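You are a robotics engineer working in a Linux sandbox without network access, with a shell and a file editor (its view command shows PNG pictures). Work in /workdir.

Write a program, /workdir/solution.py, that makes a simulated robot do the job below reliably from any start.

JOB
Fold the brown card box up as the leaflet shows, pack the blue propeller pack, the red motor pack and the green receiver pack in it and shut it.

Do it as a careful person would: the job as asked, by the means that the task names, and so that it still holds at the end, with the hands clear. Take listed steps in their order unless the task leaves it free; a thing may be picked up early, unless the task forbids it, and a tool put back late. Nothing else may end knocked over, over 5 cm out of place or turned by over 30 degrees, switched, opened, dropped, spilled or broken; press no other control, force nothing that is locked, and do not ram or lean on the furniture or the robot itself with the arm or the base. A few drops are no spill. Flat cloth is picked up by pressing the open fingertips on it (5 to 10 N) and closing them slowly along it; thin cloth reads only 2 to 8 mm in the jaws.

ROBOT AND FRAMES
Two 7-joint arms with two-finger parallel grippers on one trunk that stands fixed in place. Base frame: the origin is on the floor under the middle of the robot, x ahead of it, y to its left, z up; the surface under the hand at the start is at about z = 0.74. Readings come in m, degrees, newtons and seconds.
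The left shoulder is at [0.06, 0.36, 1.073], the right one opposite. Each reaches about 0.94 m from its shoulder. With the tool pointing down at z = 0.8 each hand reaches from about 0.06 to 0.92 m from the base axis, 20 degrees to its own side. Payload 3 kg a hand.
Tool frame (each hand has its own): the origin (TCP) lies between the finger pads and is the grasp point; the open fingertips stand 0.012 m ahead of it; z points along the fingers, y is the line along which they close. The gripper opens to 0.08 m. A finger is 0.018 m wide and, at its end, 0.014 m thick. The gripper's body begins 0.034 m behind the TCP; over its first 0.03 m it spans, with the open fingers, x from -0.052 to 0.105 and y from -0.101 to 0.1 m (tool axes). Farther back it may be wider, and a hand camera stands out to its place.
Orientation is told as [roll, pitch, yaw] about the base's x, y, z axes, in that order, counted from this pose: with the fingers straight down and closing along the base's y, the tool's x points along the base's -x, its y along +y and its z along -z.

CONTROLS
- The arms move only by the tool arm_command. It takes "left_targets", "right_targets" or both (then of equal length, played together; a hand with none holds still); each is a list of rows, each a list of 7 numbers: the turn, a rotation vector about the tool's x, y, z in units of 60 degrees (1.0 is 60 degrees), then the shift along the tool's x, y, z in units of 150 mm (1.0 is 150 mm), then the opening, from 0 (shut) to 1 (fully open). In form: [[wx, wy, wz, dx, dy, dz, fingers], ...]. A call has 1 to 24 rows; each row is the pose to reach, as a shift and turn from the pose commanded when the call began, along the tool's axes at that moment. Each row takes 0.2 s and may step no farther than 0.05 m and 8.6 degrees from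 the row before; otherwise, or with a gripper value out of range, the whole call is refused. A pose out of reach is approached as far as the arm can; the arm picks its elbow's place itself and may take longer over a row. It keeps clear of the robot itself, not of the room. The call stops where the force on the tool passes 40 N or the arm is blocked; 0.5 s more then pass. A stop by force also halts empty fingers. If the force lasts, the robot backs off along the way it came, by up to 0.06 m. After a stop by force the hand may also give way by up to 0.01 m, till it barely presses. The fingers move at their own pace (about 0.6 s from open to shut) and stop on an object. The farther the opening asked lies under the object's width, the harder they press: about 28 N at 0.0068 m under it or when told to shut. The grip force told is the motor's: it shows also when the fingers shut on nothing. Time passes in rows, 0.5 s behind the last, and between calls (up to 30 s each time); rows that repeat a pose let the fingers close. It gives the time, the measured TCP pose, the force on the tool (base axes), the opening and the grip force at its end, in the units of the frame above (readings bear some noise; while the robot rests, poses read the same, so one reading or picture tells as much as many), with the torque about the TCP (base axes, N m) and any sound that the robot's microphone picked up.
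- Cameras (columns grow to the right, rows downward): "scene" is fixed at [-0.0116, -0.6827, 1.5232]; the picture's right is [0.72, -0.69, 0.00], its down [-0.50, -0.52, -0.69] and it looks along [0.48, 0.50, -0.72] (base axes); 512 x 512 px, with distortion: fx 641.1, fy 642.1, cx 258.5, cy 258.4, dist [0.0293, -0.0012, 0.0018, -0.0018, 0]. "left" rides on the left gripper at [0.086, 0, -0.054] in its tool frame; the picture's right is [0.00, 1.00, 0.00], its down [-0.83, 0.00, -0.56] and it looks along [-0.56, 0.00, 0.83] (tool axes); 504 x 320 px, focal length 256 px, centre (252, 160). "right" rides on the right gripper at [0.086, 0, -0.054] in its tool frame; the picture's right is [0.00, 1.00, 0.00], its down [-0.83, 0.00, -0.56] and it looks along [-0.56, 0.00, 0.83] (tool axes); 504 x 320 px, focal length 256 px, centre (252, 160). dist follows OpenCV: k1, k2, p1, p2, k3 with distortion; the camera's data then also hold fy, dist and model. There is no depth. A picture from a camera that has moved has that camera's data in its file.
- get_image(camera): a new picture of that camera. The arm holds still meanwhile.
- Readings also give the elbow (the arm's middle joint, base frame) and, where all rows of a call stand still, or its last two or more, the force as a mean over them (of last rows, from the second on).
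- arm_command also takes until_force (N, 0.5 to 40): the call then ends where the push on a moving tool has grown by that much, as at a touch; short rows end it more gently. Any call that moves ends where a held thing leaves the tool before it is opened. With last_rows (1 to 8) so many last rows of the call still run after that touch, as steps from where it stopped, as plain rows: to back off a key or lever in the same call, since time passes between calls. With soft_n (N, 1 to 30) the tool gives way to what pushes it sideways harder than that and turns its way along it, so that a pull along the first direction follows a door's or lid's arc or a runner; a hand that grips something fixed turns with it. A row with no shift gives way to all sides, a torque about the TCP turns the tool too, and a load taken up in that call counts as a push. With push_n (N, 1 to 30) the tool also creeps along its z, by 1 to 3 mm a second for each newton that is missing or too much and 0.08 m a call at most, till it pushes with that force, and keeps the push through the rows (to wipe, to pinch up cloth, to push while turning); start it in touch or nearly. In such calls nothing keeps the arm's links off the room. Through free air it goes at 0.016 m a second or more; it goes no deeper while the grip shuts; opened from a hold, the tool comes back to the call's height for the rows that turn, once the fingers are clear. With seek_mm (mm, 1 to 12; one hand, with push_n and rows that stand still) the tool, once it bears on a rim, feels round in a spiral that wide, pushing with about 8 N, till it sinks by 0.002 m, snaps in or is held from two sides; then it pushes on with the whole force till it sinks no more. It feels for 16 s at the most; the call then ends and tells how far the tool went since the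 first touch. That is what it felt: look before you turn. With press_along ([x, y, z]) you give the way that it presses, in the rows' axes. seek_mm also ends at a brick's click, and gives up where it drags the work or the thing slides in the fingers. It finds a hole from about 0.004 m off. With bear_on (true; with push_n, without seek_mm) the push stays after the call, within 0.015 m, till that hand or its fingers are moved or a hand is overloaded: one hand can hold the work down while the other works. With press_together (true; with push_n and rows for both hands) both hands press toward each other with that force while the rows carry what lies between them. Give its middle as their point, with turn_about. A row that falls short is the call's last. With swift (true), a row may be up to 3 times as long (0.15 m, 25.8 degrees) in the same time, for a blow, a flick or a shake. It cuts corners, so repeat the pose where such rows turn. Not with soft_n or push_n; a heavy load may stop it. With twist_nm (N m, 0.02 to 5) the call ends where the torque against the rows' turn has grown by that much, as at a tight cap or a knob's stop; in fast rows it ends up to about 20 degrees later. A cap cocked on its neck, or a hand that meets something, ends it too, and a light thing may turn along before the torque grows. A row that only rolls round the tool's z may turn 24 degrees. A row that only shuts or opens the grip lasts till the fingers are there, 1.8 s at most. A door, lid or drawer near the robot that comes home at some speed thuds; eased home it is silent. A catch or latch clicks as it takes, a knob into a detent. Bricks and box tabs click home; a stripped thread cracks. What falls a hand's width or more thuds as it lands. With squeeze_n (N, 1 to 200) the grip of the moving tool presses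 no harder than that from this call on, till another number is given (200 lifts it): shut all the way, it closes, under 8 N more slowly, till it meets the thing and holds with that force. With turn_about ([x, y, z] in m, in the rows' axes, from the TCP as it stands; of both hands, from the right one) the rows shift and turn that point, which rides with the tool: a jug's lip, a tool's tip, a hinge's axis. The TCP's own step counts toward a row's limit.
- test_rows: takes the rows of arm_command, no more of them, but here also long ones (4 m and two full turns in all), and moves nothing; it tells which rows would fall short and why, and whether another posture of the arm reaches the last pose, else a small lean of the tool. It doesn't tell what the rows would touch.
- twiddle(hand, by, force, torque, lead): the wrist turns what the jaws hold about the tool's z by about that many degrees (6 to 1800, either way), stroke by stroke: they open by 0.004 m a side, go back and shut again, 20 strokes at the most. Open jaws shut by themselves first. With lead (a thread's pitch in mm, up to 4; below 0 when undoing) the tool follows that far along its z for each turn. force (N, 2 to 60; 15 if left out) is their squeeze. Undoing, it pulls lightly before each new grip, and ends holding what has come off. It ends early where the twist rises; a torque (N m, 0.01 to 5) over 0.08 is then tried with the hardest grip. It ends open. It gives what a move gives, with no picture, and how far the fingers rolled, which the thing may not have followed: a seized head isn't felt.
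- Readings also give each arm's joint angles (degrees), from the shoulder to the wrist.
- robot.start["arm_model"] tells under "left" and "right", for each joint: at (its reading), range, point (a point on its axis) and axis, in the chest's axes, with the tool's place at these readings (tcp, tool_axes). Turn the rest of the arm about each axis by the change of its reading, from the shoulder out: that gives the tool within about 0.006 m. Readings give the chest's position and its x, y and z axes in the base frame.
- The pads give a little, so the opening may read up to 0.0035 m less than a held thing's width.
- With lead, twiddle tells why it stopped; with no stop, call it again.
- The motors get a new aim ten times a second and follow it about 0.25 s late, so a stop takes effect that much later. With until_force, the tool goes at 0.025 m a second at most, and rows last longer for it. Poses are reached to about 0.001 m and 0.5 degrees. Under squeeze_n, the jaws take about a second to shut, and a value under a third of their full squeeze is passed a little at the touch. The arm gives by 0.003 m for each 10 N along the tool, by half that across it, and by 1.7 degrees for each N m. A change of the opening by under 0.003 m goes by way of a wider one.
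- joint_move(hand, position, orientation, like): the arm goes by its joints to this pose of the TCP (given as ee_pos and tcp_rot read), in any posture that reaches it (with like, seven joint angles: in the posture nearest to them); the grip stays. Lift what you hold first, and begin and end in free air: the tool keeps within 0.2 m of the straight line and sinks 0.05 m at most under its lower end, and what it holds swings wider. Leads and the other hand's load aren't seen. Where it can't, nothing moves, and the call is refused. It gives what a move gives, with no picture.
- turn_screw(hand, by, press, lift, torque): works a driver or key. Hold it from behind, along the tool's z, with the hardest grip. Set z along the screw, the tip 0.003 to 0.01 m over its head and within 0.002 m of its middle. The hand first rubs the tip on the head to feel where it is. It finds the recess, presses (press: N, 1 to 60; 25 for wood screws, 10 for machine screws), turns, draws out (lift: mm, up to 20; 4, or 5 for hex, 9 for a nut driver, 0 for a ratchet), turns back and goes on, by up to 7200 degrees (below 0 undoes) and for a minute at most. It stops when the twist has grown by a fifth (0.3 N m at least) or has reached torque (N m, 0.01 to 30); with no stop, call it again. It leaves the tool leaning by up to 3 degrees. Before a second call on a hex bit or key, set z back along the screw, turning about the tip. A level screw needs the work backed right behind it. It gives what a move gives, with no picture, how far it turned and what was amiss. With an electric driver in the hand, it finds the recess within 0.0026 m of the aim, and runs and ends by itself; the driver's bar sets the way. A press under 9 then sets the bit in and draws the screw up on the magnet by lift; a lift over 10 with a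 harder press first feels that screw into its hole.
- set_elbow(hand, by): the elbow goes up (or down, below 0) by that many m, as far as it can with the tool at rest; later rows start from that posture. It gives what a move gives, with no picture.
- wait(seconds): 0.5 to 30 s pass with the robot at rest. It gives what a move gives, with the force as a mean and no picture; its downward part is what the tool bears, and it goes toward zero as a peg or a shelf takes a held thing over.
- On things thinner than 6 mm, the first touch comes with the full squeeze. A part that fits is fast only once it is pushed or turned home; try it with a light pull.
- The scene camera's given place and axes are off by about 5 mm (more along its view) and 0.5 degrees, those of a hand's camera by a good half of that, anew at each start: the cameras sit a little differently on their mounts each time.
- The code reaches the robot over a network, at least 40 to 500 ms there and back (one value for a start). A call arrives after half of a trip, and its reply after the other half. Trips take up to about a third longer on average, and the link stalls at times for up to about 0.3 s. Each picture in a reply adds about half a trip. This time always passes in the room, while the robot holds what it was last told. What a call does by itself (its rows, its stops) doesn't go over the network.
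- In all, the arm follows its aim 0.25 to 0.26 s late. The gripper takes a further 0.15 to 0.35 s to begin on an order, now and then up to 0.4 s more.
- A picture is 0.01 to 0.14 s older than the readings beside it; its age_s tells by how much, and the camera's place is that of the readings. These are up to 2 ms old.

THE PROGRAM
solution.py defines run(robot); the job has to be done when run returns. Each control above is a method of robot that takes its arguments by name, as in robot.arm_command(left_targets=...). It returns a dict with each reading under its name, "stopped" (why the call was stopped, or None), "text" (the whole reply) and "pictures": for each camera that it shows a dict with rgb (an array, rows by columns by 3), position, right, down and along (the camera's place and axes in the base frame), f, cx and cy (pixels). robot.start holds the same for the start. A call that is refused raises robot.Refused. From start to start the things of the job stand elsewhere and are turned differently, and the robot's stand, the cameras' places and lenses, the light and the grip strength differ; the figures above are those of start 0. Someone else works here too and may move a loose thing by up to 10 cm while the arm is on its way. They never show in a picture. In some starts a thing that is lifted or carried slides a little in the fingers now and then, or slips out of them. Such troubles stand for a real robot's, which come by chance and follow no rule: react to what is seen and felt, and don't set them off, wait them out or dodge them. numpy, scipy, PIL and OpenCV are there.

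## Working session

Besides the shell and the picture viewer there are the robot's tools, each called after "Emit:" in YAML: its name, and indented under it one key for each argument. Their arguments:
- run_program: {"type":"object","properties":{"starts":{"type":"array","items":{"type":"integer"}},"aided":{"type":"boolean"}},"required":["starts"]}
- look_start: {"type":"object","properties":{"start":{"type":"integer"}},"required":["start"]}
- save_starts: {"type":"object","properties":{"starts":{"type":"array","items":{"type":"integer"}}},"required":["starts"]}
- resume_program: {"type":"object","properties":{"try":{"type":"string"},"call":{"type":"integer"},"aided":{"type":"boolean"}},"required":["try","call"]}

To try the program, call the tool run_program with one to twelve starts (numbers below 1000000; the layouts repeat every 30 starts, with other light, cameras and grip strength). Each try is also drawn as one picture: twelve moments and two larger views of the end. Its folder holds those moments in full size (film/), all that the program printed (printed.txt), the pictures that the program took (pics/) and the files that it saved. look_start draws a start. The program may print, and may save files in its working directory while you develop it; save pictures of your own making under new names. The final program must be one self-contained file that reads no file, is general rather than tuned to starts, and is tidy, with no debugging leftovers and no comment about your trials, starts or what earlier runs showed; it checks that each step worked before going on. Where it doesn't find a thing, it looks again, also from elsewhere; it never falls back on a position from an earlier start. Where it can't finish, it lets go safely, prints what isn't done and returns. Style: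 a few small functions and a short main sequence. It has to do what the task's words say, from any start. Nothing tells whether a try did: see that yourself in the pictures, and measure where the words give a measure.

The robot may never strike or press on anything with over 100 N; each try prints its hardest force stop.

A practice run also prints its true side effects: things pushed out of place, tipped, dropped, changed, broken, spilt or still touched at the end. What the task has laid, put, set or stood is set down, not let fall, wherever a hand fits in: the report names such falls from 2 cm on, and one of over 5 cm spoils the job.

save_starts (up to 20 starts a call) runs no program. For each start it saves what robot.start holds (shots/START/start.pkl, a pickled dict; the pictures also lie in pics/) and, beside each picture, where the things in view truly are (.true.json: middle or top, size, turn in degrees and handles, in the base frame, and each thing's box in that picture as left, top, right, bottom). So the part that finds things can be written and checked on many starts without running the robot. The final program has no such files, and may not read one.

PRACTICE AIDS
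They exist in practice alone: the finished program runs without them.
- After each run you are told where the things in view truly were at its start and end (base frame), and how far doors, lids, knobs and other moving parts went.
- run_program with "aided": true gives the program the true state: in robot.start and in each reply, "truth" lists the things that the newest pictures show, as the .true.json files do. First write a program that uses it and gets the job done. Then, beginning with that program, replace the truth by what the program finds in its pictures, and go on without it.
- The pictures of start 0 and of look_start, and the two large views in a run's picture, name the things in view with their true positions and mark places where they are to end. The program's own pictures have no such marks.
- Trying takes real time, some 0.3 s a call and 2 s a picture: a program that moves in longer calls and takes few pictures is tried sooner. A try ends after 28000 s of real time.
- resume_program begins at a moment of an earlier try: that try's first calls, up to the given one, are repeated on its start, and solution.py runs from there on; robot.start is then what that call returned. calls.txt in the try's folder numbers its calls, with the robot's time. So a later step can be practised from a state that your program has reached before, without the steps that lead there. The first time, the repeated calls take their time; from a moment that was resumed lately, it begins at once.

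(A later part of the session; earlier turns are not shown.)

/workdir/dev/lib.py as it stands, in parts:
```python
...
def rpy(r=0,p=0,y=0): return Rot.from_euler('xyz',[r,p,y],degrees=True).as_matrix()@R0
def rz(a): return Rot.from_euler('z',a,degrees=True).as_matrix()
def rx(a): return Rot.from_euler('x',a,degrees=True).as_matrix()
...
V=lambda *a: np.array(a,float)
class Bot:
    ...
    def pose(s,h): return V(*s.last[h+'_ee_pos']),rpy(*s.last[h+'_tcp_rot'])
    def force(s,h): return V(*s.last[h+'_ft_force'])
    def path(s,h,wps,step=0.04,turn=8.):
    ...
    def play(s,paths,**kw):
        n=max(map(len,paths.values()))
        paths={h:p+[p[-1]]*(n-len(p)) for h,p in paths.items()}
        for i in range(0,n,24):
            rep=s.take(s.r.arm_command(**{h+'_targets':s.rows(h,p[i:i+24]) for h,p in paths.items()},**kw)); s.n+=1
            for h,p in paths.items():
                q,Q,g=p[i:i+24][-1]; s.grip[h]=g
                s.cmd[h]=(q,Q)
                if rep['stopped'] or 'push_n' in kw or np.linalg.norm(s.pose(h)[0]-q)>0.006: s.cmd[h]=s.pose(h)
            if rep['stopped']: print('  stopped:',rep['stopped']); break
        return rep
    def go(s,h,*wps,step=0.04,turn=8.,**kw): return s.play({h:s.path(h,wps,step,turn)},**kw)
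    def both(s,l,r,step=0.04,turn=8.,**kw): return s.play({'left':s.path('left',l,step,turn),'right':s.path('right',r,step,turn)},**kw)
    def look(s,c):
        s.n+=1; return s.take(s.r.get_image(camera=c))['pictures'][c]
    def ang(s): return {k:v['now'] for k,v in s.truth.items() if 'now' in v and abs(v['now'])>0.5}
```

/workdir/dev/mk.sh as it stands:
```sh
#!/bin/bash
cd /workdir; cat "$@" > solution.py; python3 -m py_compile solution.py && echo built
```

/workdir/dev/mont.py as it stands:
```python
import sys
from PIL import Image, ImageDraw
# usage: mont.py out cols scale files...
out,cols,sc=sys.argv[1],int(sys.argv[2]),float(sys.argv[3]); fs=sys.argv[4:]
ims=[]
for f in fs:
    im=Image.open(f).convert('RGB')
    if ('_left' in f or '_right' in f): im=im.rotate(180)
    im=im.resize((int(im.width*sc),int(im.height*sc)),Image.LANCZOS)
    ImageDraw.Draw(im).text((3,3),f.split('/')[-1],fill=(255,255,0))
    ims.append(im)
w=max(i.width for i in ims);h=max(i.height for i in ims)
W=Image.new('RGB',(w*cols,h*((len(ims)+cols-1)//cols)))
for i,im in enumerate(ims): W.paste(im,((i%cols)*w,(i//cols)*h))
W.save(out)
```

View /workdir/pics/m.png

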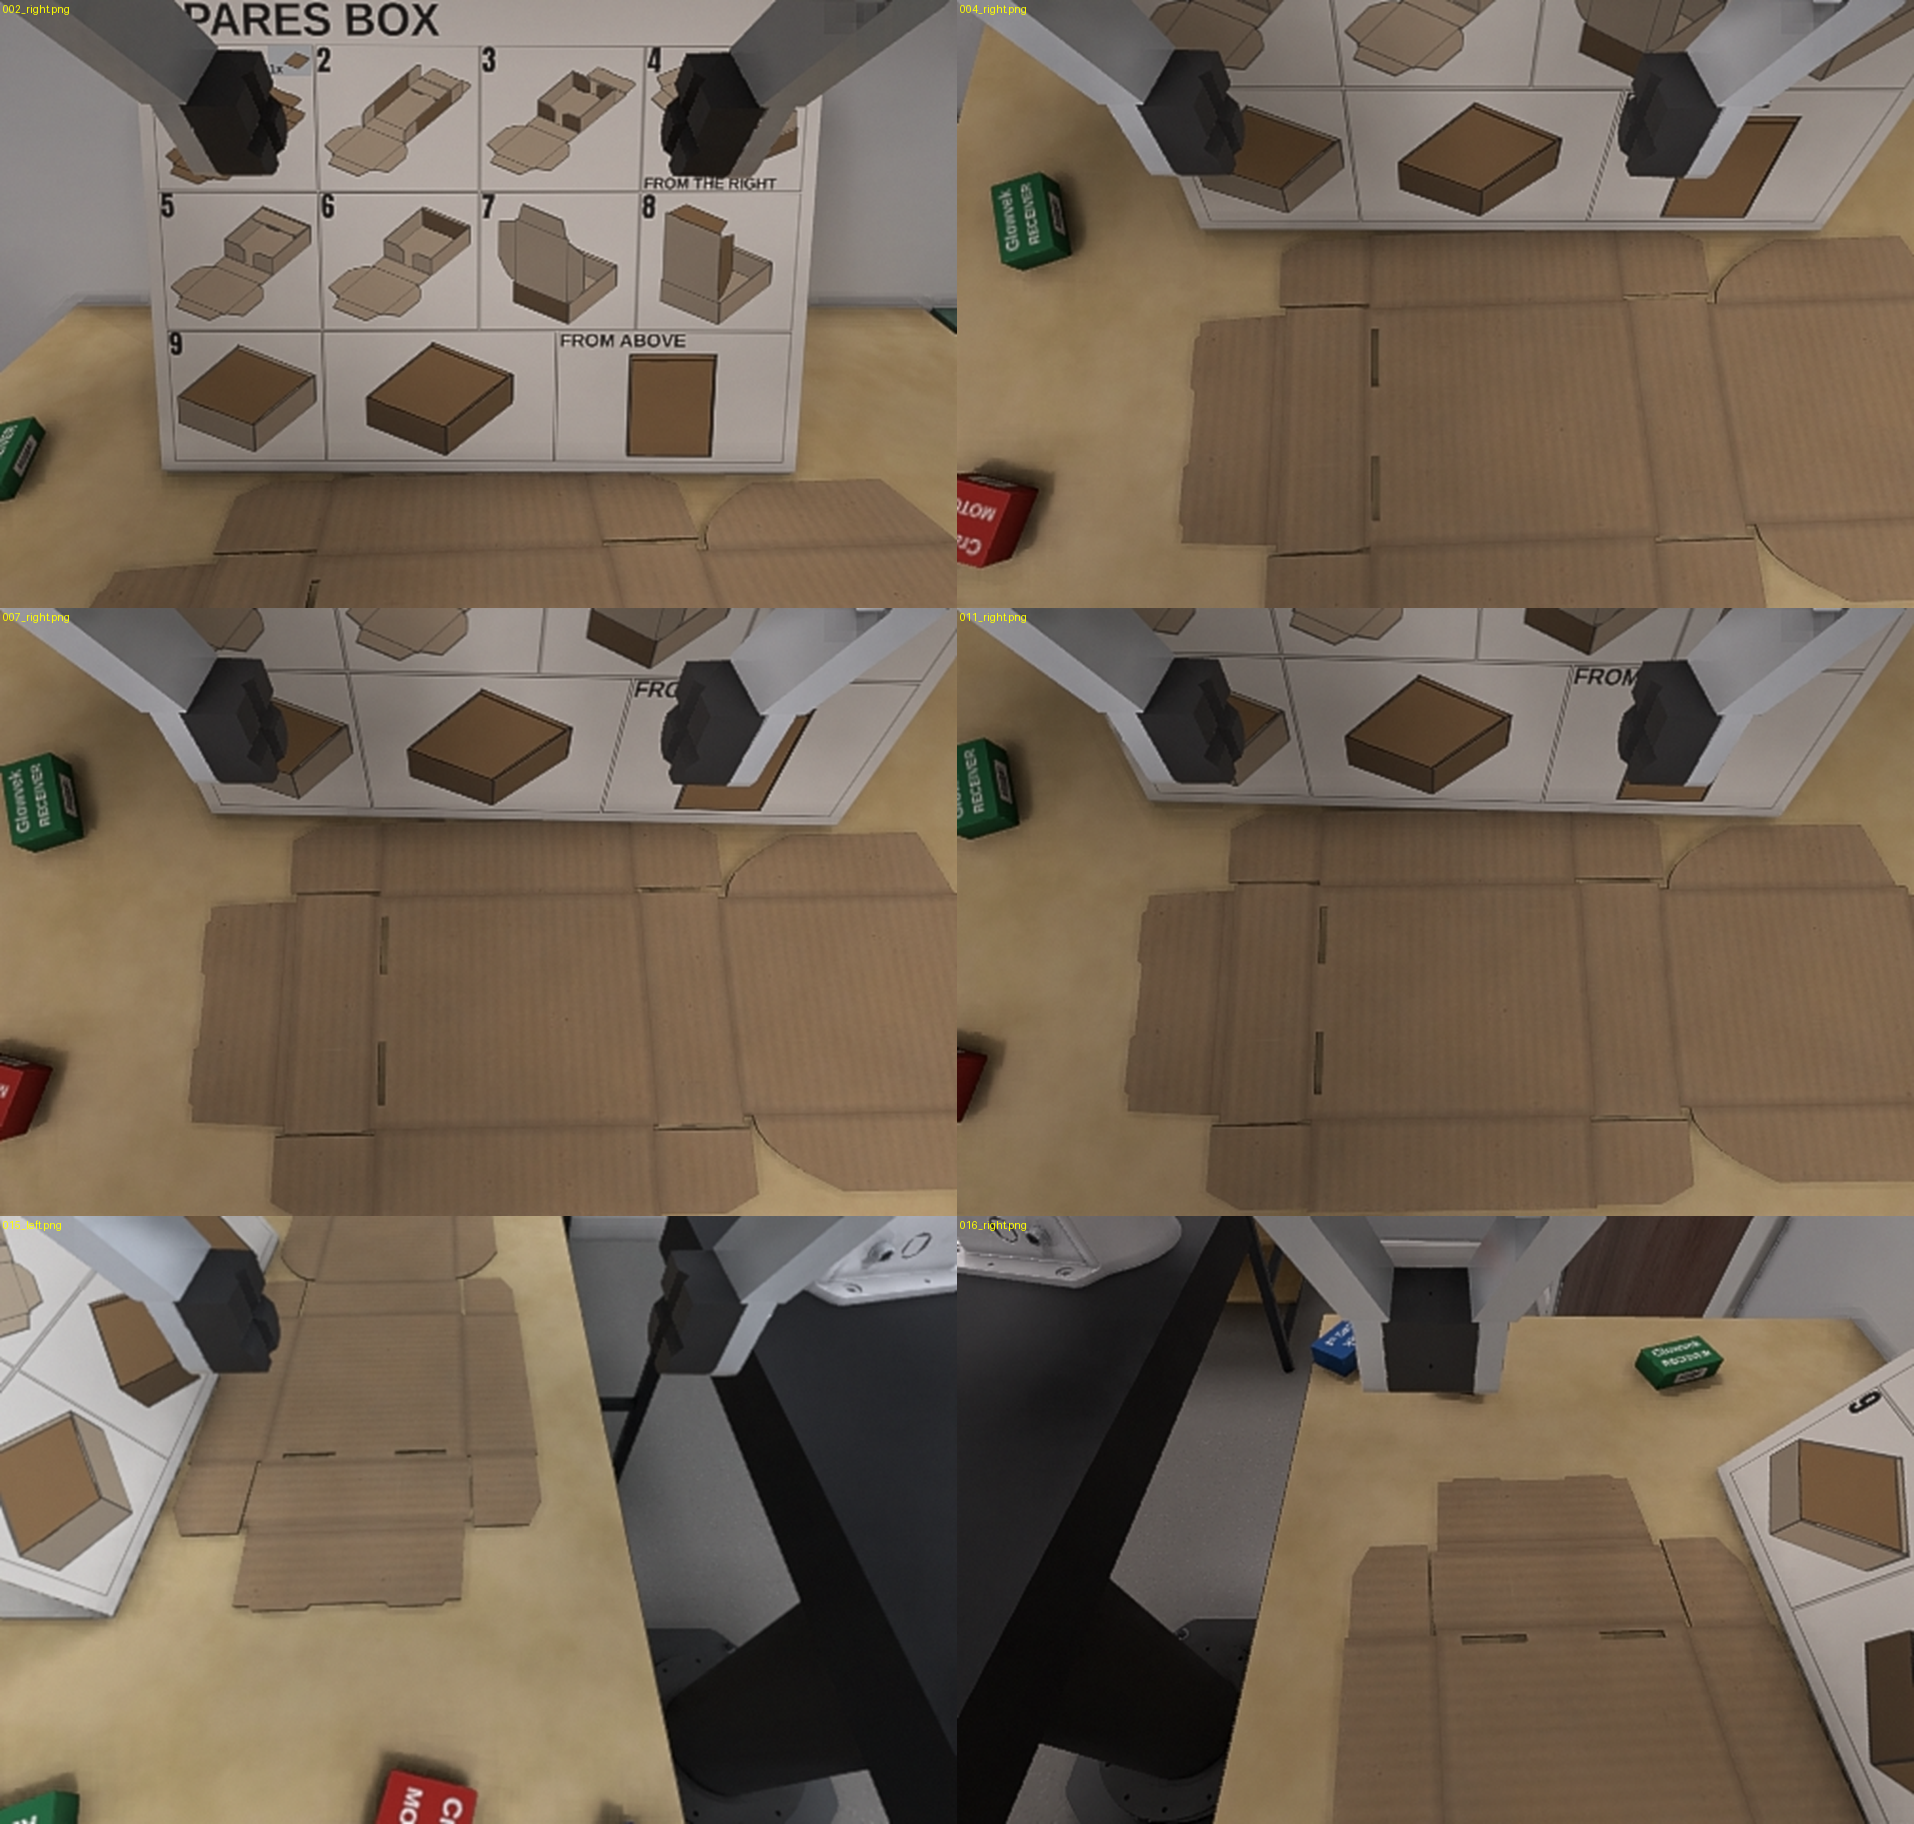

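View /workdir/runs/003_start0/film.png

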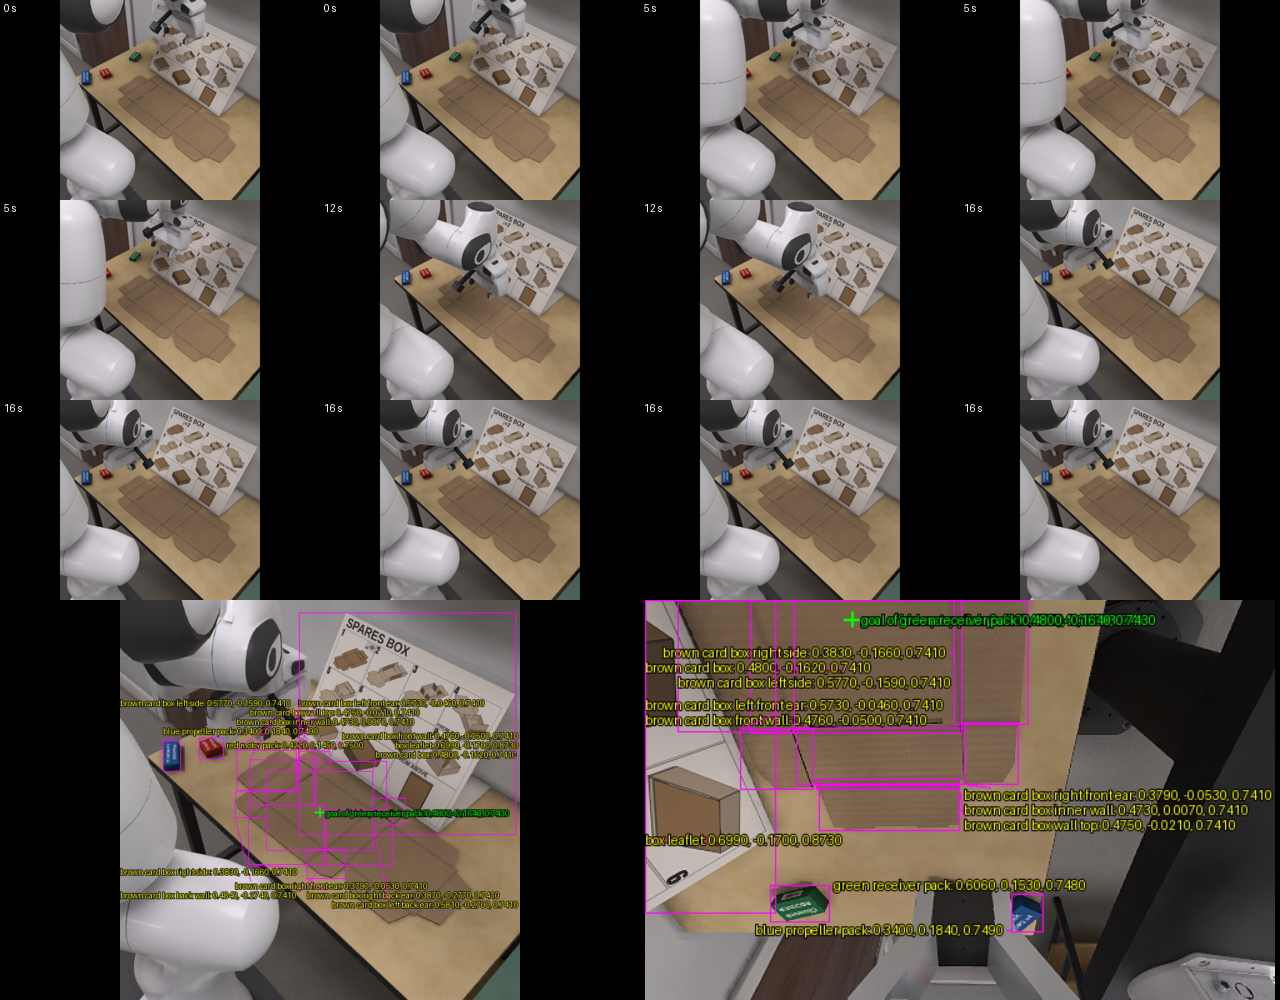

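```bash
cd /workdir; python3 -c "import mujoco" ; pip list 2>/dev/null | head -50; cat > dev/vis.py <<'E'
import numpy as np, cv2, json
from PIL import Image
def load(f):
    c=json.load(open(f.replace('.png','.json')))
    c={k:(np.array(v) if isinstance(v,list) else v) for k,v in c.items()}
    c['rgb']=np.array(Image.open(f).convert('RGB')); return c
def project(c,P):
    d=np.asarray(P)-c['position']; z=d@c['along']; x=d@c['right']/z; y=d@c['down']/z
    if 'dist' in c:
        k1,k2,p1,p2,k3=c['dist']; r=x*x+y*y; q=1+k1*r+k2*r*r+k3*r**3
        x,y=x*q+2*p1*x*y+p2*(r+2*x*x),y*q+p1*(r+2*y*y)+2*p2*x*y
    return np.stack([c['cx']+c['f']*x,c['cy']+c.get('fy',c['f'])*y],-1),z
def top(c,o,yaw,xr,yr,res,z):
    # picture: up=+x, left=+y
    xs=np.arange(xr[1],xr[0],-res); ys=np.arange(yr[1],yr[0],-res)
    X,Y=np.meshgrid(xs,ys,indexing='ij'); a=np.radians(yaw)
    P=np.stack([o[0]+X*np.cos(a)-Y*np.sin(a),o[1]+X*np.sin(a)+Y*np.cos(a),0*X+z],-1)
    uv,zz=project(c,P); uv[zz<0.01]=-10
    return cv2.remap(c['rgb'],uv[...,0].astype('f4'),uv[...,1].astype('f4'),cv2.INTER_CUBIC)
E
python3 - <<'E'
import sys; sys.path.insert(0,'dev')
from vis import *
out=[]
for f in ['011_right','015_left','000_scene']:
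    c=load(f'runs/003_start0/pics/{f}.png')
    im=top(c,(0.48,-0.162),2.2,(-.14,.14),(-.36,.21),1/3000,0.7425).copy()
    for x in range(-140,141,20):
        r=int((140-x)*3); cv2.line(im,(0,r),(12,r),(0,255,255),1); cv2.putText(im,str(x),(14,r+4),0,0.4,(0,255,255))
    for y in range(-360,211,20):
        r=int((210-y)*3); cv2.line(im,(r,0),(r,12),(0,255,255),1); cv2.putText(im,str(y),(r-10,24),0,0.4,(0,255,255))
    out.append(im)
Image.fromarray(np.vstack([out[0],out[2]])).save('pics/m.png')
E
```

```text
(no output)
```

View /workdir/pics/m.png

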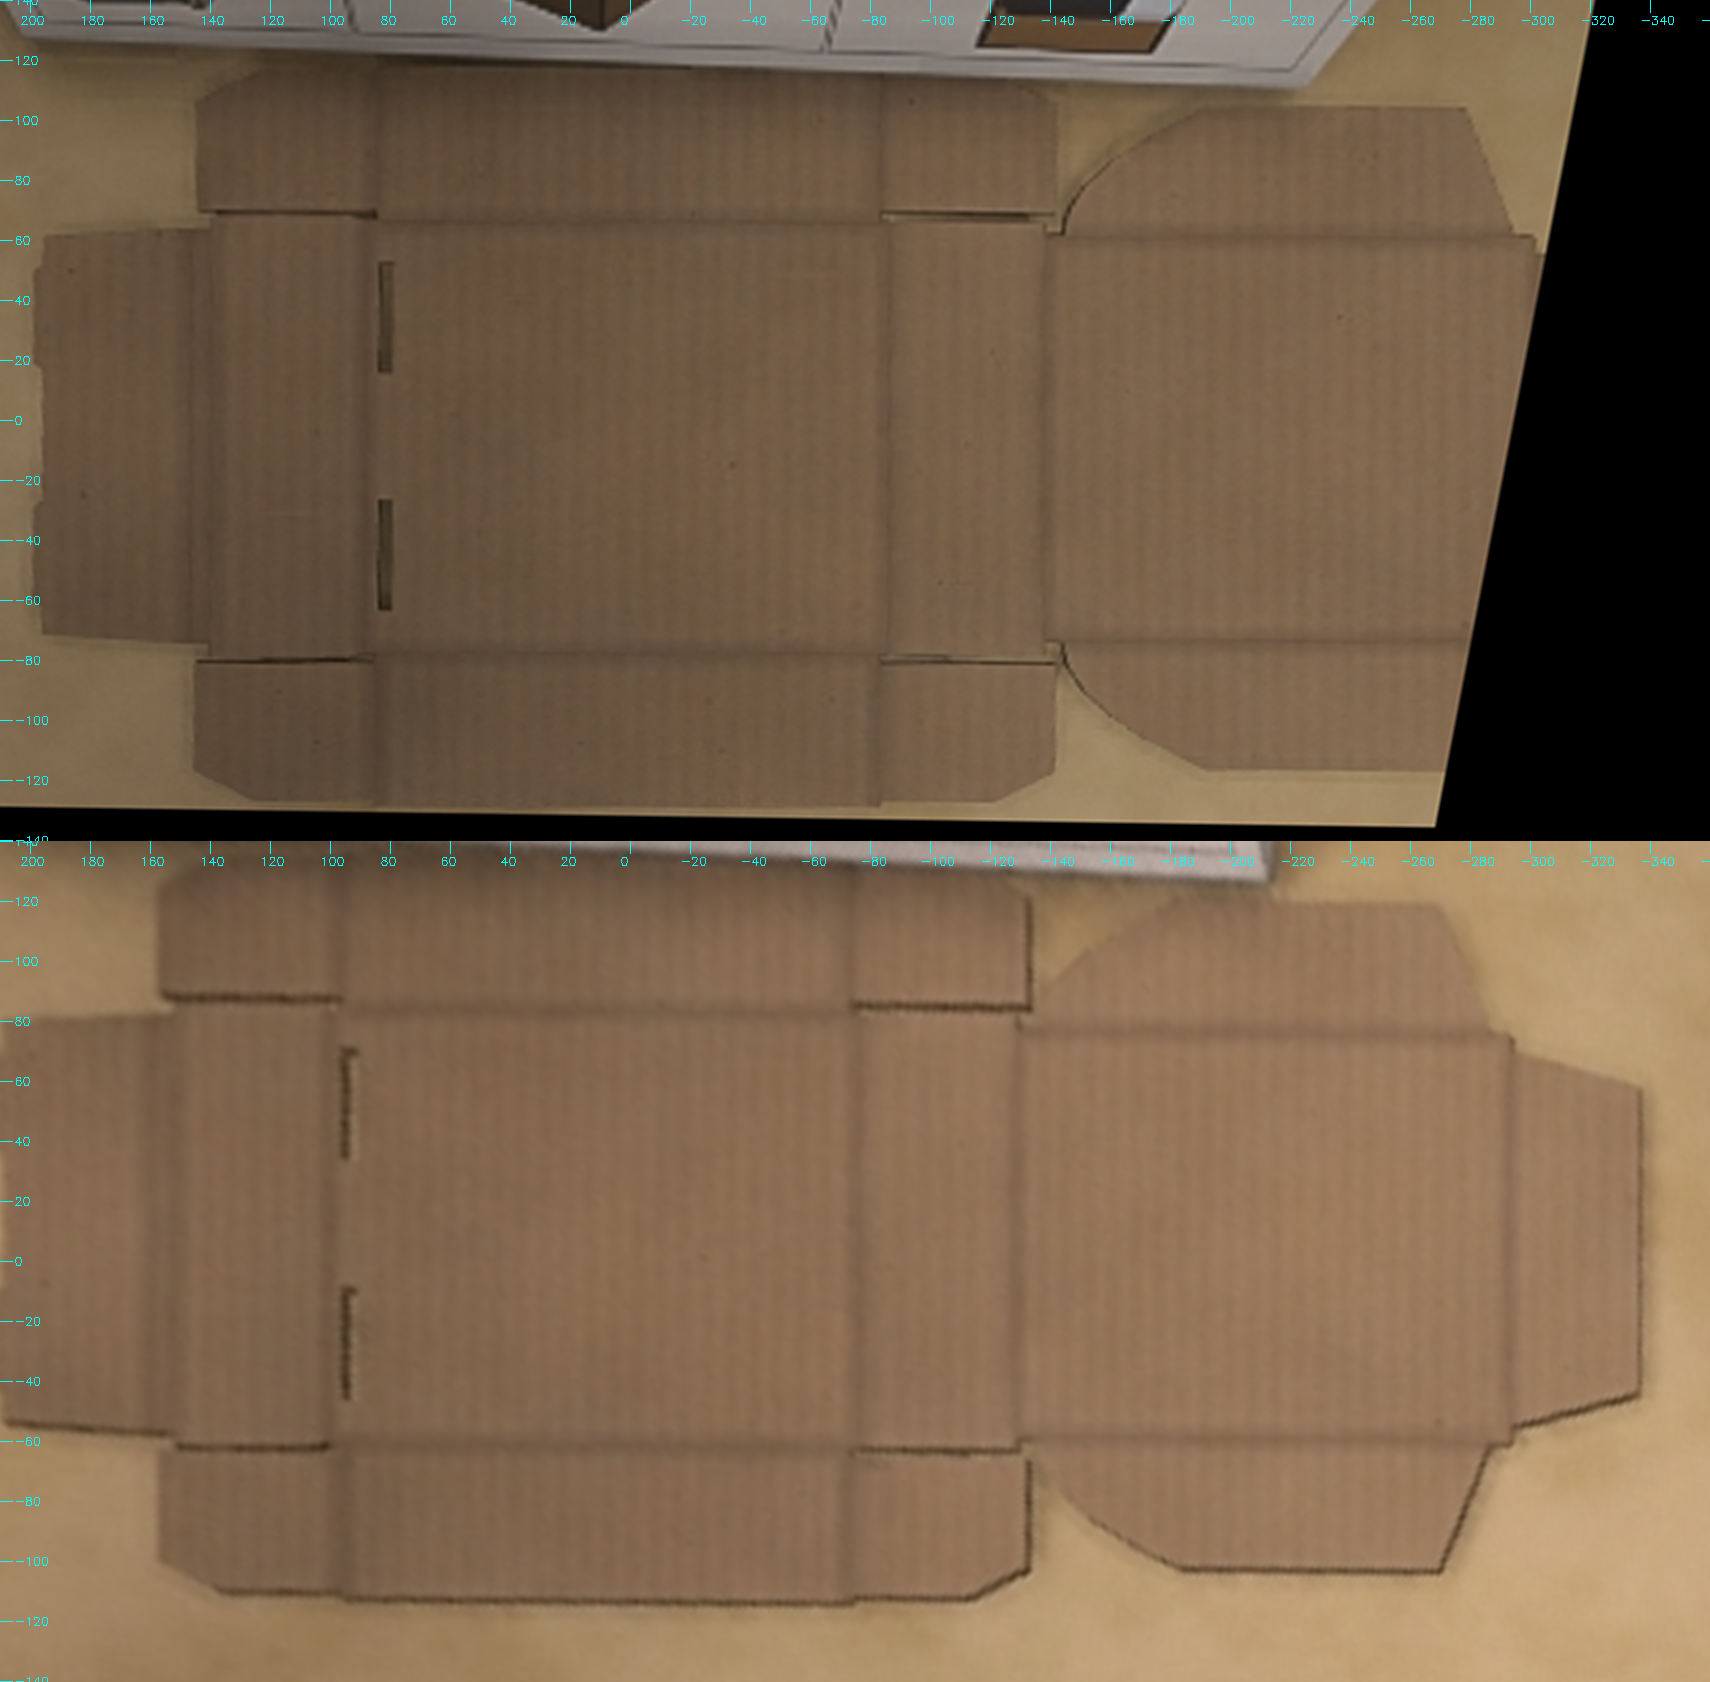

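```bash
cd /workdir; cat >> dev/lib.py <<'E'
    def frame(s):
        t=s.truth['brown card box']; 
        a=t['yaw']+180
        if 'inner wall' in s.truth and 'lid' in s.truth and abs(s.truth['back wall']['now'])<2 and abs(s.truth['front wall']['now'])<2:
            d=V(*s.truth['inner wall']['pivot'])-V(*s.truth['lid']['pivot']); a=np.degrees(np.arctan2(d[1],d[0]))-90
        s.o=V(*t['centre'][:2],0.74); s.a=(a+180)%360-180; s.R=rz(s.a)
    def P(s,x,y,z): return s.o+s.R@V(x,y,z)/1000
    def tip(s,x,y,z,R,g=None,at=(0,0,12)):
        Q=s.R@R
        return (s.P(x,y,z)-Q@V(*at)/1000,Q,g)
    def where(s,h,at=(0,0,12)):
        p,R=s.pose(h); return np.round(s.R.T@(p+R@V(*at)/1000-s.o)*1000,1)
    def rep(s,tag=''):
        t=s.truth['brown card box']
        extra=[l for l in s.last['text'].split('\n') if not l.startswith(('left_','right_','chest','clock','left joints','right joints'))]
        print(f"[{s.n}] {tag} L",s.where('left'),np.round(s.R.T@s.force('left'),1),'R',s.where('right'),np.round(s.R.T@s.force('right'),1),'box',np.round(s.R.T@(V(*t['centre'])-s.o)*1000),t['yaw'],t['tilt'],s.ang(),extra or '')
E
cat > dev/e2.py <<'E'
def run(robot):
    b=Bot(robot)
    b.both([(V(0.45,0.2,0.95),rpy(0,0,0),0)],[(V(0.45,-0.25,1.0),rpy(0,10,0),0)])
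    b.look('right');b.look('scene')
    b.frame(); print(b.o,b.a)
    RL=rx(-15)@rpy(0,0,-90); RR=rpy(0,0,0)
    b.both([b.tip(30,70,120,RL,0)],[b.tip(-145,-60,120,RR,0)]); b.rep()
    b.both([b.tip(30,70,15,RL,0)],[b.tip(-145,-60,15,RR,0)]); b.rep()
    b.go('right',b.tip(-145,-60,-5,RR),step=0.002,until_force=3); b.rep('table')
    robot.wait(seconds=0.6)
    b.go('right',b.tip(-145,-60,10,RR),b.tip(-100,-60,10,RR))
    b.go('right',b.tip(-100,-60,-5,RR),step=0.002,until_force=3); b.rep('card')
    b.go('right',b.tip(-100,-60,10,RR),b.tip(-145,-60,10,RR),b.tip(-140,-60,1,RR))
    b.go('left',b.tip(30,70,-5,RL),step=0.002,until_force=3); b.rep('hold')
    b.go('left',*[(None,)]*4,push_n=15,bear_on=True); b.rep('bear'); print(b.last['text'])
    b.go('right',b.tip(-125,-60,0.7,RR),step=0.001,until_force=3); b.rep('edge')
    x0=b.where('right')[0]
    for a in (5,10,20,30):
        r=np.radians(a)
        b.go('right',b.tip(x0+0.3+51*(1-np.cos(r)),-60,0.7+51*np.sin(r),RR),step=0.002); b.rep(f'lift {a}')
    b.look('right');b.look('left');b.look('scene')
E
dev/mk.sh dev/lib.py dev/e2.py
```

```text
built
```

Emit:
run_program:
  starts: [0]
  aided: true

```text
start 0: the program ran to its end; ended at 30 s after 20 calls; force stops 1, the hardest at 40 N; side effects: spares box is still touched; picture: runs/004_start0/film.png
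truly, at the start (base frame, m): brown card box middle [0.48, -0.162, 0.741], turned -178.0 degrees; blue propeller pack middle [0.34, 0.184, 0.749], turned -122.0 degrees; brown card box inside top [0.48, -0.164, 0.743], turned -178.0 degrees; red motor pack middle [0.422, 0.145, 0.75], turned 77.0 degrees; green receiver pack middle [0.606, 0.153, 0.748], turned 20.0 degrees; box leaflet middle [0.699, -0.17, 0.873], turned -90.0 degrees; brown card box left side middle [0.577, -0.159, 0.741], turned to -0.0 degrees (shut 90.0, open 0.0); brown card box left back ear middle [0.581, -0.27, 0.741], turned to 0.0 degrees (shut 90.0, open 0.0); brown card box back wall middle [0.484, -0.274, 0.741], turned to -0.0 degrees (shut 90.0, open 0.0); brown card box left front ear middle [0.573, -0.046, 0.741], turned to -0.0 degrees (shut 90.0, open 0.0); brown card box inner wall middle [0.473, 0.007, 0.741], turned to 0.0 degrees (shut 90.0, open 0.0); brown card box front wall middle [0.476, -0.05, 0.741], turned to -0.0 degrees (shut 90.0, open 0.0); brown card box right side middle [0.383, -0.166, 0.741], turned to -0.0 degrees (shut 90.0, open 0.0); brown card box wall top middle [0.475, -0.021, 0.741], turned to -0.0 degrees (shut 90.0, open 0.0); brown card box right back ear middle [0.387, -0.277, 0.741], turned to 0.0 degrees (shut 90.0, open 0.0); brown card box left lid wing middle [0.575, -0.382, 0.741], turned to 0.0 degrees (shut 90.0, open 0.0)
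truly, at the end (base frame, m): brown card box middle [0.48, -0.163, 0.741], turned -178.0 degrees; brown card box inside top [0.48, -0.165, 0.743], turned -178.0 degrees; brown card box front wall middle [0.476, -0.051, 0.741], turned to 0.0 degrees (shut 90.0, open 0.0); brown card box right back ear middle [0.387, -0.278, 0.742], turned to 0.1 degrees (shut 90.0, open 0.0); brown card box right side middle [0.383, -0.166, 0.742], turned to 0.0 degrees (shut 90.0, open 0.0); brown card box wall top middle [0.475, -0.022, 0.742], turned to -0.0 degrees (shut 90.0, open 0.0); brown card box left front ear middle [0.573, -0.047, 0.742], turned to 0.0 degrees (shut 90.0, open 0.0); brown card box left side middle [0.577, -0.16, 0.741], turned to 0.0 degrees (shut 90.0, open 0.0); brown card box inner wall middle [0.474, 0.006, 0.742], turned to -0.0 degrees (shut 90.0, open 0.0); brown card box right front ear middle [0.379, -0.054, 0.742], turned to 0.0 degrees (shut 90.0, open 0.0); brown card box back wall middle [0.484, -0.275, 0.742], turned to -0.0 degrees (shut 90.0, open 0.0); brown card box right lid wing middle [0.401, -0.388, 0.742], turned to -0.0 degrees (shut 90.0, open 0.0); brown card box left back ear middle [0.581, -0.272, 0.742], turned to 0.0 degrees (shut 90.0, open 0.0); box leaflet middle [0.699, -0.17, 0.873], turned -90.0 degrees; brown card box lid middle [0.487, -0.382, 0.742], turned to -0.0 degrees (shut 90.0, open 0.0); brown card box left lid wing middle [0.574, -0.383, 0.741], turned to 0.0 degrees (shut 90.0, open 0.0)
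truly, parts that move: brown card box left side turns from 90 (shut) to 0 (open) degrees: -0 at the start, -0 to -0 on the way, 0 at the end; brown card box left back ear turns from 90 (shut) to 0 (open) degrees: 0 at the start, 0 to 0 on the way, 0 at the end; brown card box back wall turns from 90 (shut) to 0 (open) degrees: -0 at the start, -0 to -0 on the way, -0 at the end; brown card box left front ear turns from 90 (shut) to 0 (open) degrees: -0 at the start, -0 to -0 on the way, 0 at the end; brown card box inner wall turns from 90 (shut) to 0 (open) degrees: 0 at the start, 0 to 0 on the way, -0 at the end; brown card box front wall turns from 90 (shut) to 0 (open) degrees: -0 at the start, -0 to -0 on the way, 0 at the end; brown card box right side turns from 90 (shut) to 0 (open) degrees: -0 at the start, -0 to -0 on the way, 0 at the end; brown card box wall top turns from 90 (shut) to 0 (open) degrees: -0 at the start, -0 to -0 on the way, -0 at the end
40.1  -60.3    0.4] [-0.6 -1.   0.6] box [-1.  0.  2.] -178.0 0 {} ['stops so far: 1, the hardest at 40 N', "stopped in row 7 (left hand): the force on the tool changed by as much as was asked; the commanded pose now lies on the row's line, as far along as the tool got"]
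[11] bear L [32.2 68.   5.2] [-3.9  5.3 14.8] R [-140.2  -60.3    0.4] [ 0.1 -0.3  0. ] box [-0. -1.  1.] -178.0 0 {} ['stops so far: 1, the hardest at 40 N']
clock: 20.0
left_ee_pos: [0.5094, -0.0898, 0.7568]
left_tcp_rot: [0.1, -14.7, -87.6]
left_ft_force: [-4.1, 5.1, 14.8]
left_mean force: [-3.57, 4.8, 13.01]
left_still pressing with: 15
left_wrist_torque: [0.16, 0.05, 0.04]
left_gripper_width: 0.0
left_gripper_force: 22.1
left_joint angles: [24.0, 44.1, 19.1, 112.6, -7.2, 15.5, -43.9]
left_elbow: [0.3024, 0.2229, 1.2459]
right_ee_pos: [0.3423, -0.2277, 0.7524]
right_tcp_rot: [-0.2, 0.1, 2.2]
right_ft_force: [0.1, -0.3, 0.0]
right_mean force: [-0.24, 0.01, 0.31]
right_wrist_torque: [-0.01, 0.04, 0.0]
right_gripper_width: 0.0001
right_gripper_force: 0.2
right_joint angles: [25.6, 17.9, -5.1, 166.6, -18.0, -4.4, 36.5]
right_elbow: [0.2228, -0.2912, 1.3486]
left joints allow a turn about the tool's z of: [200.0, -210.0]
chest position: [-0.0005, 0.0, 1.073]
chest axes: [[1.0, 0.0, 0.0003], [0.0, 1.0, -0.0001], [-0.0003, 0.0001, 1.0]]
stops so far: 1, the hardest at 40 N
  stopped: stopped in row 7 (right hand): the force on the tool changed by as much as was asked; the commanded pose now lies on the row's line, as far along as the tool got
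[12] edge L [32.3 67.8  5.2] [-3.6  5.6 14.1] R [-135.8  -60.3    0.6] [ 0.4 -0.  -0.4] box [-0. -1.  1.] -178.0 0 {} ['stops so far: 1, the hardest at 40 N', "stopped in row 7 (right hand): the force on the tool changed by as much as was asked; the commanded pose now lies on the row's line, as far along as the tool got"]
[13] lift 5 L [32.4 67.7  5.2] [-2.7  4.1 13.9] R [-134.8  -59.2    5.6] [-0.  -0.5  0.3] box [-0. -1.  1.] -178.0 0 {} ['stops so far: 1, the hardest at 40 N']
[14] lift 10 L [32.4 67.6  5.3] [-2.9  4.5 15.4] R [-134.6  -60.1    9.3] [0.  0.3 0.1] box [-0. -1.  1.] -178.0 0 {} ['stops so far: 1, the hardest at 40 N']
[15] lift 20 L [32.4 67.6  5.3] [-3.3  3.8 13.4] R [-131.3  -59.6   17.8] [-0.1 -0.8  0.6] box [-0. -1.  1.] -178.0 0 {} ['stops so far: 1, the hardest at 40 N']
[16] lift 30 L [32.5 67.5  5.3] [-3.7  4.9 15.3] R [-128.6  -60.    26.3] [ 0.6  0.2 -0.9] box [-0. -1.  1.] -178.0 0 {} ['stops so far: 1, the hardest at 40 N']
```

```bash
cd /workdir; d=$(ls -d runs/* | tail -1); cat $d/printed.txt; ls $d/pics/*.png
```

```text
[ 0.48  -0.162  0.74 ] 2.233809260142948
[4]  L [ 31.   69.4 119.1] [-0.6 -0.6 -0.1] R [-144.9  -61.1  119. ] [-0.6  0.6 -0.5] box [0. 0. 1.] -178.0 0 {} 
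[5]  L [31.  70.  14.8] [ 0.1 -0.   0.2] R [-145.   -62.4   13.8] [-0.3 -0.5  0.2] box [0. 0. 1.] -178.0 0 {} 
  stopped: stopped in row 9 (right hand): the force on the tool passed its limit at 40 N (the readings are from after the stop); the commanded pose is now the measured one
[6] table L [31.9 69.5 14.9] [ 1.3 -0.3 -0.4] R [-145.7  -61.1    0.5] [ 0.5 -0.4  0. ] box [0. 0. 1.] -178.0 0 {} ['stops so far: 1, the hardest at 40 N', 'stopped in row 9 (right hand): the force on the tool passed its limit at 40 N (the readings are from after the stop); the commanded pose is now the measured one']
  stopped: stopped in row 6 (right hand): the force on the tool changed by as much as was asked; the commanded pose now lies on the row's line, as far along as the tool got
[8] card L [31.8 69.5 15. ] [ 0.6 -0.   0.9] R [-98.9 -58.7   3.4] [-0.2 -0.8  1. ] box [0. 0. 2.] -178.0 0 {} ['stops so far: 1, the hardest at 40 N', "stopped in row 6 (right hand): the force on the tool changed by as much as was asked; the commanded pose now lies on the row's line, as far along as the tool got"]
  stopped: stopped in row 7 (left hand): the force on the tool changed by as much as was asked; the commanded pose now lies on the row's line, as far along as the tool got
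[10] hold L [31.3 68.7  5.8] [-0.1 -0.3  0.5] R [-140.1  -60.3    0.4] [-0.6 -1.   0.6] box [-1.  0.  2.] -178.0 0 {} ['stops so far: 1, the hardest at 40 N', "stopped in row 7 (left hand): the force on the tool changed by as much as was asked; the commanded pose now lies on the row's line, as far along as the tool got"]
[11] bear L [32.2 68.   5.2] [-3.9  5.3 14.8] R [-140.2  -60.3    0.4] [ 0.1 -0.3  0. ] box [-0. -1.  1.] -178.0 0 {} ['stops so far: 1, the hardest at 40 N']
clock: 20.0
left_ee_pos: [0.5094, -0.0898, 0.7568]
left_tcp_rot: [0.1, -14.7, -87.6]
left_ft_force: [-4.1, 5.1, 14.8]
left_mean force: [-3.57, 4.8, 13.01]
left_still pressing with: 15
left_wrist_torque: [0.16, 0.05, 0.04]
left_gripper_width: 0.0
left_gripper_force: 22.1
left_joint angles: [24.0, 44.1, 19.1, 112.6, -7.2, 15.5, -43.9]
left_elbow: [0.3024, 0.2229, 1.2459]
right_ee_pos: [0.3423, -0.2277, 0.7524]
right_tcp_rot: [-0.2, 0.1, 2.2]
right_ft_force: [0.1, -0.3, 0.0]
right_mean force: [-0.24, 0.01, 0.31]
right_wrist_torque: [-0.01, 0.04, 0.0]
right_gripper_width: 0.0001
right_gripper_force: 0.2
right_joint angles: [25.6, 17.9, -5.1, 166.6, -18.0, -4.4, 36.5]
right_elbow: [0.2228, -0.2912, 1.3486]
left joints allow a turn about the tool's z of: [200.0, -210.0]
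chest position: [-0.0005, 0.0, 1.073]
chest axes: [[1.0, 0.0, 0.0003], [0.0, 1.0, -0.0001], [-0.0003, 0.0001, 1.0]]
stops so far: 1, the hardest at 40 N
  stopped: stopped in row 7 (right hand): the force on the tool changed by as much as was asked; the commanded pose now lies on the row's line, as far along as the tool got
[12] edge L [32.3 67.8  5.2] [-3.6  5.6 14.1] R [-135.8  -60.3    0.6] [ 0.4 -0.  -0.4] box [-0. -1.  1.] -178.0 0 {} ['stops so far: 1, the hardest at 40 N', "stopped in row 7 (right hand): the force on the tool changed by as much as was asked; the commanded pose now lies on the row's line, as far along as the tool got"]
[13] lift 5 L [32.4 67.7  5.2] [-2.7  4.1 13.9] R [-134.8  -59.2    5.6] [-0.  -0.5  0.3] box [-0. -1.  1.] -178.0 0 {} ['stops so far: 1, the hardest at 40 N']
[14] lift 10 L [32.4 67.6  5.3] [-2.9  4.5 15.4] R [-134.6  -60.1    9.3] [0.  0.3 0.1] box [-0. -1.  1.] -178.0 0 {} ['stops so far: 1, the hardest at 40 N']
[15] lift 20 L [32.4 67.6  5.3] [-3.3  3.8 13.4] R [-131.3  -59.6   17.8] [-0.1 -0.8  0.6] box [-0. -1.  1.] -178.0 0 {} ['stops so far: 1, the hardest at 40 N']
[16] lift 30 L [32.5 67.5  5.3] [-3.7  4.9 15.3] R [-128.6  -60.    26.3] [ 0.6  0.2 -0.9] box [-0. -1.  1.] -178.0 0 {} ['stops so far: 1, the hardest at 40 N']
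runs/004_start0/pics/000_left.png
runs/004_start0/pics/000_right.png
runs/004_start0/pics/000_scene.png
runs/004_start0/pics/002_right.png
runs/004_start0/pics/003_scene.png
runs/004_start0/pics/022_right.png
runs/004_start0/pics/023_left.png
runs/004_start0/pics/024_scene.png
```

```bash
cd /workdir; d=$(ls -d runs/* | tail -1); python3 dev/mont.py pics/m.png 2 1.6 $d/pics/02*.png
```

```text
(no output)
```

View /workdir/pics/m.png

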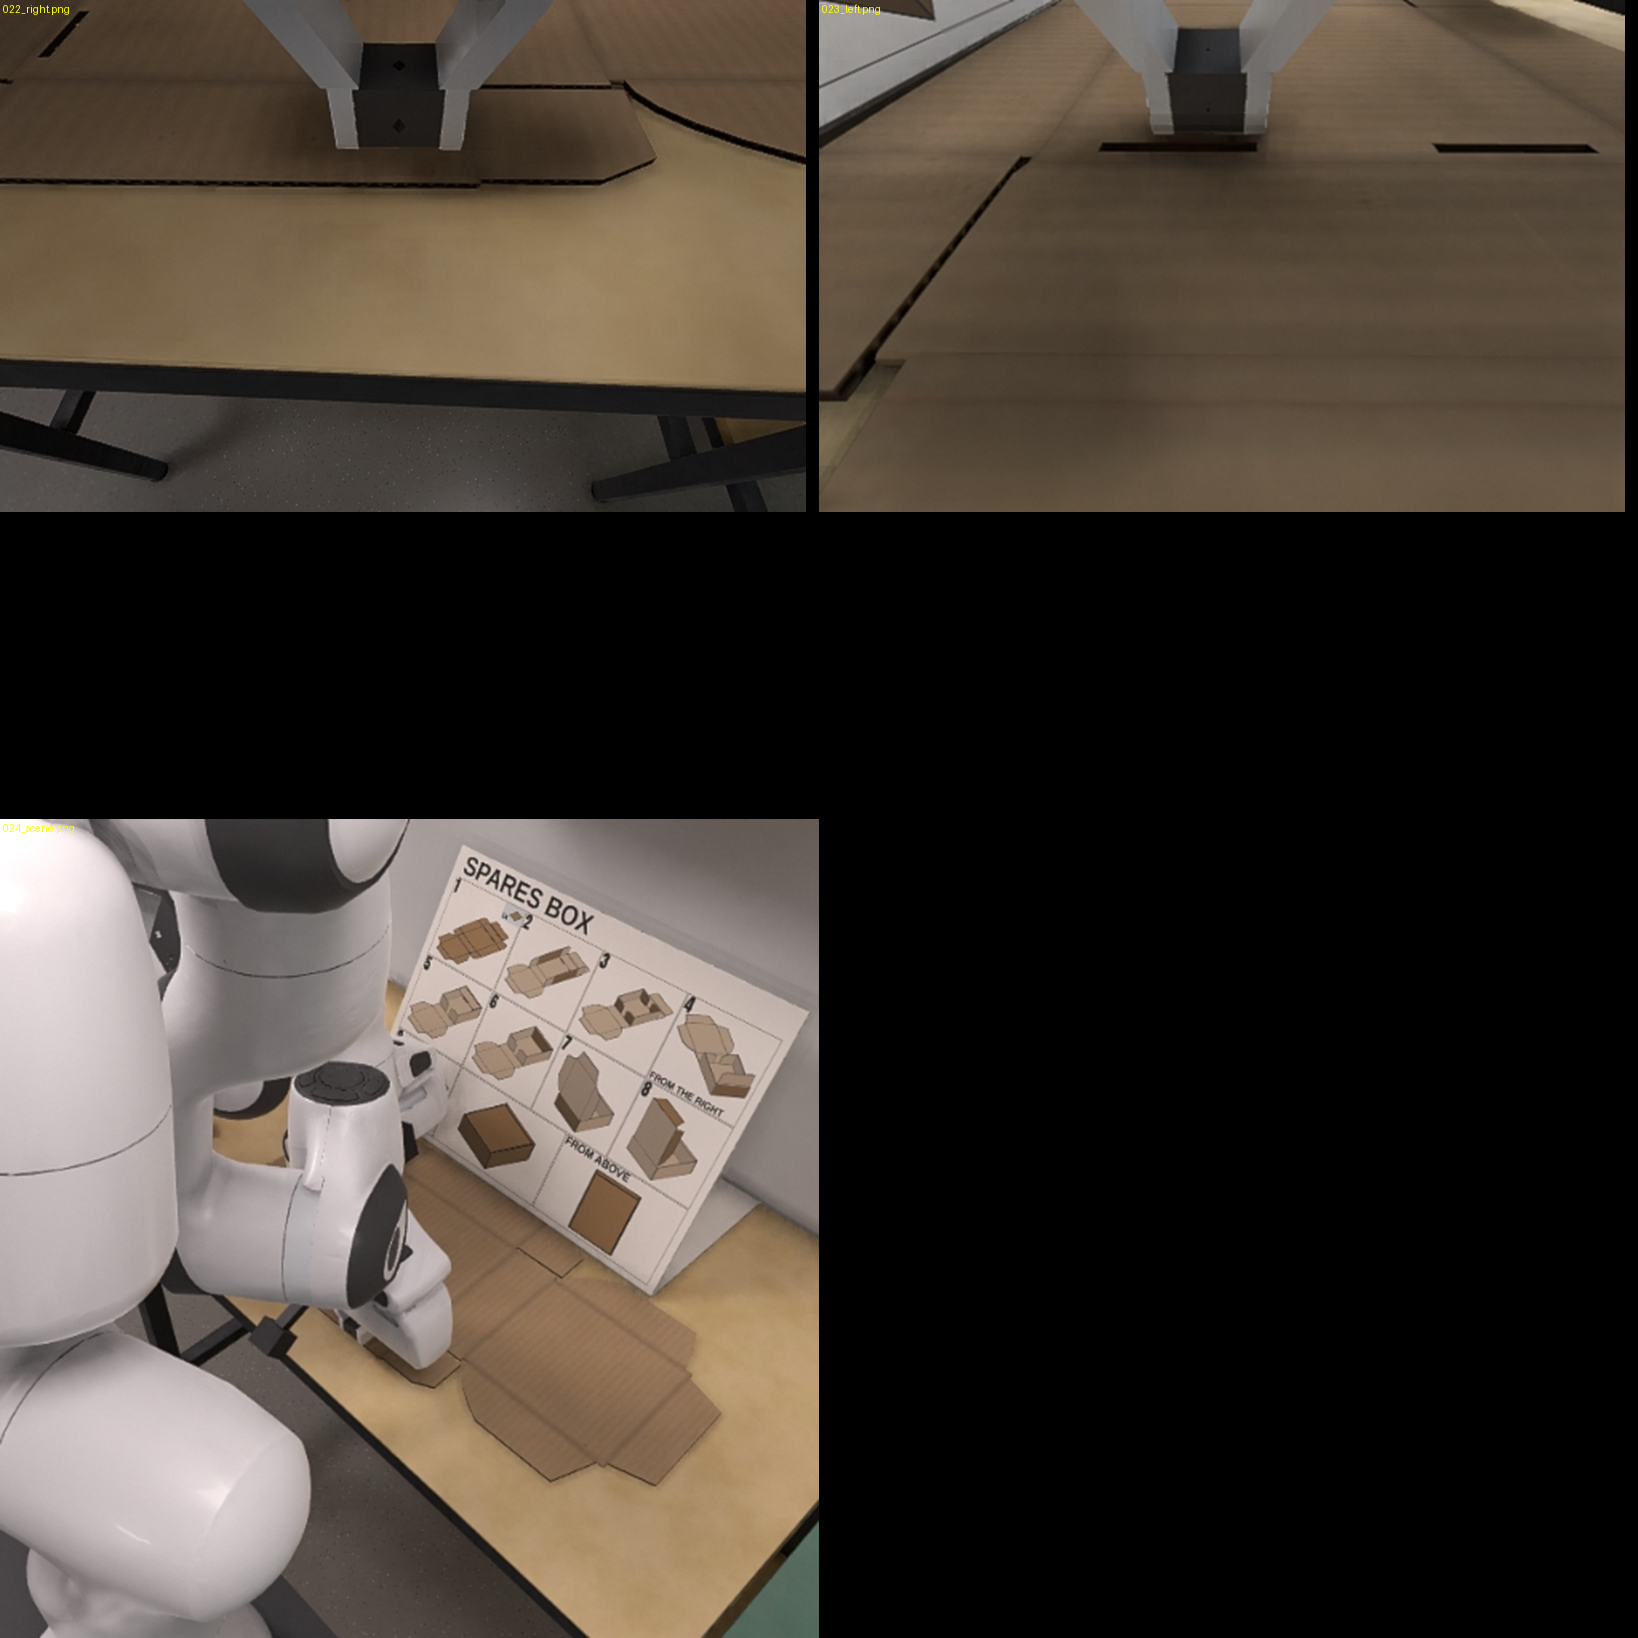

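```bash
cd /workdir; d=$(ls -d runs/* | tail -1); cat $d/calls.txt | tr '\n' ';'; sed -i "s/if rep\['stopped'\]: print('  stopped:',rep\['stopped'\]); break/if rep['stopped']: print('  stopped:',rep['stopped'][11:110]); break/; s/'right joints'))\]/'right joints','stop'))]/" dev/lib.py
cat > dev/e3.py <<'E'
def run(robot):
    b=Bot(robot)
    b.frame(); b.a=2.23; b.R=rz(b.a); print(b.o,b.a)
    RR=rpy(0,0,0)
    for x in np.arange(-134,-126,0.7):
        b.go('right',b.tip(x,-60,1.3,RR),(None,),(None,),step=0.002); b.rep(f'x {x:.1f}')
        if (b.R.T@b.force('right'))[0]<-5: break
    x0=x
    for a in (3,6,10,20,30):
        r=np.radians(a)
        b.go('right',b.tip(x0+51*(1-np.cos(r)),-60,1.3+51*np.sin(r),RR),step=0.002); b.rep(f'lift {a}')
    b.look('right')
E
dev/mk.sh dev/lib.py dev/e3.py
```

```text
1 1.6 s arm_command;2 1.9 s get_image;3 2.2 s get_image;4 5.5 s arm_command;5 7.6 s arm_command;6 10.1 s arm_command;7 11.5 s wait;8 12.9 s arm_command;9 14.8 s arm_command;10 16.4 s arm_command;11 18.4 s arm_command;12 20.0 s arm_command;13 22.1 s arm_command;14 23.4 s arm_command;15 24.8 s arm_command;16 26.5 s arm_command;17 28.3 s arm_command;18 28.5 s get_image;19 28.9 s get_image;20 29.3 s get_image;built
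```

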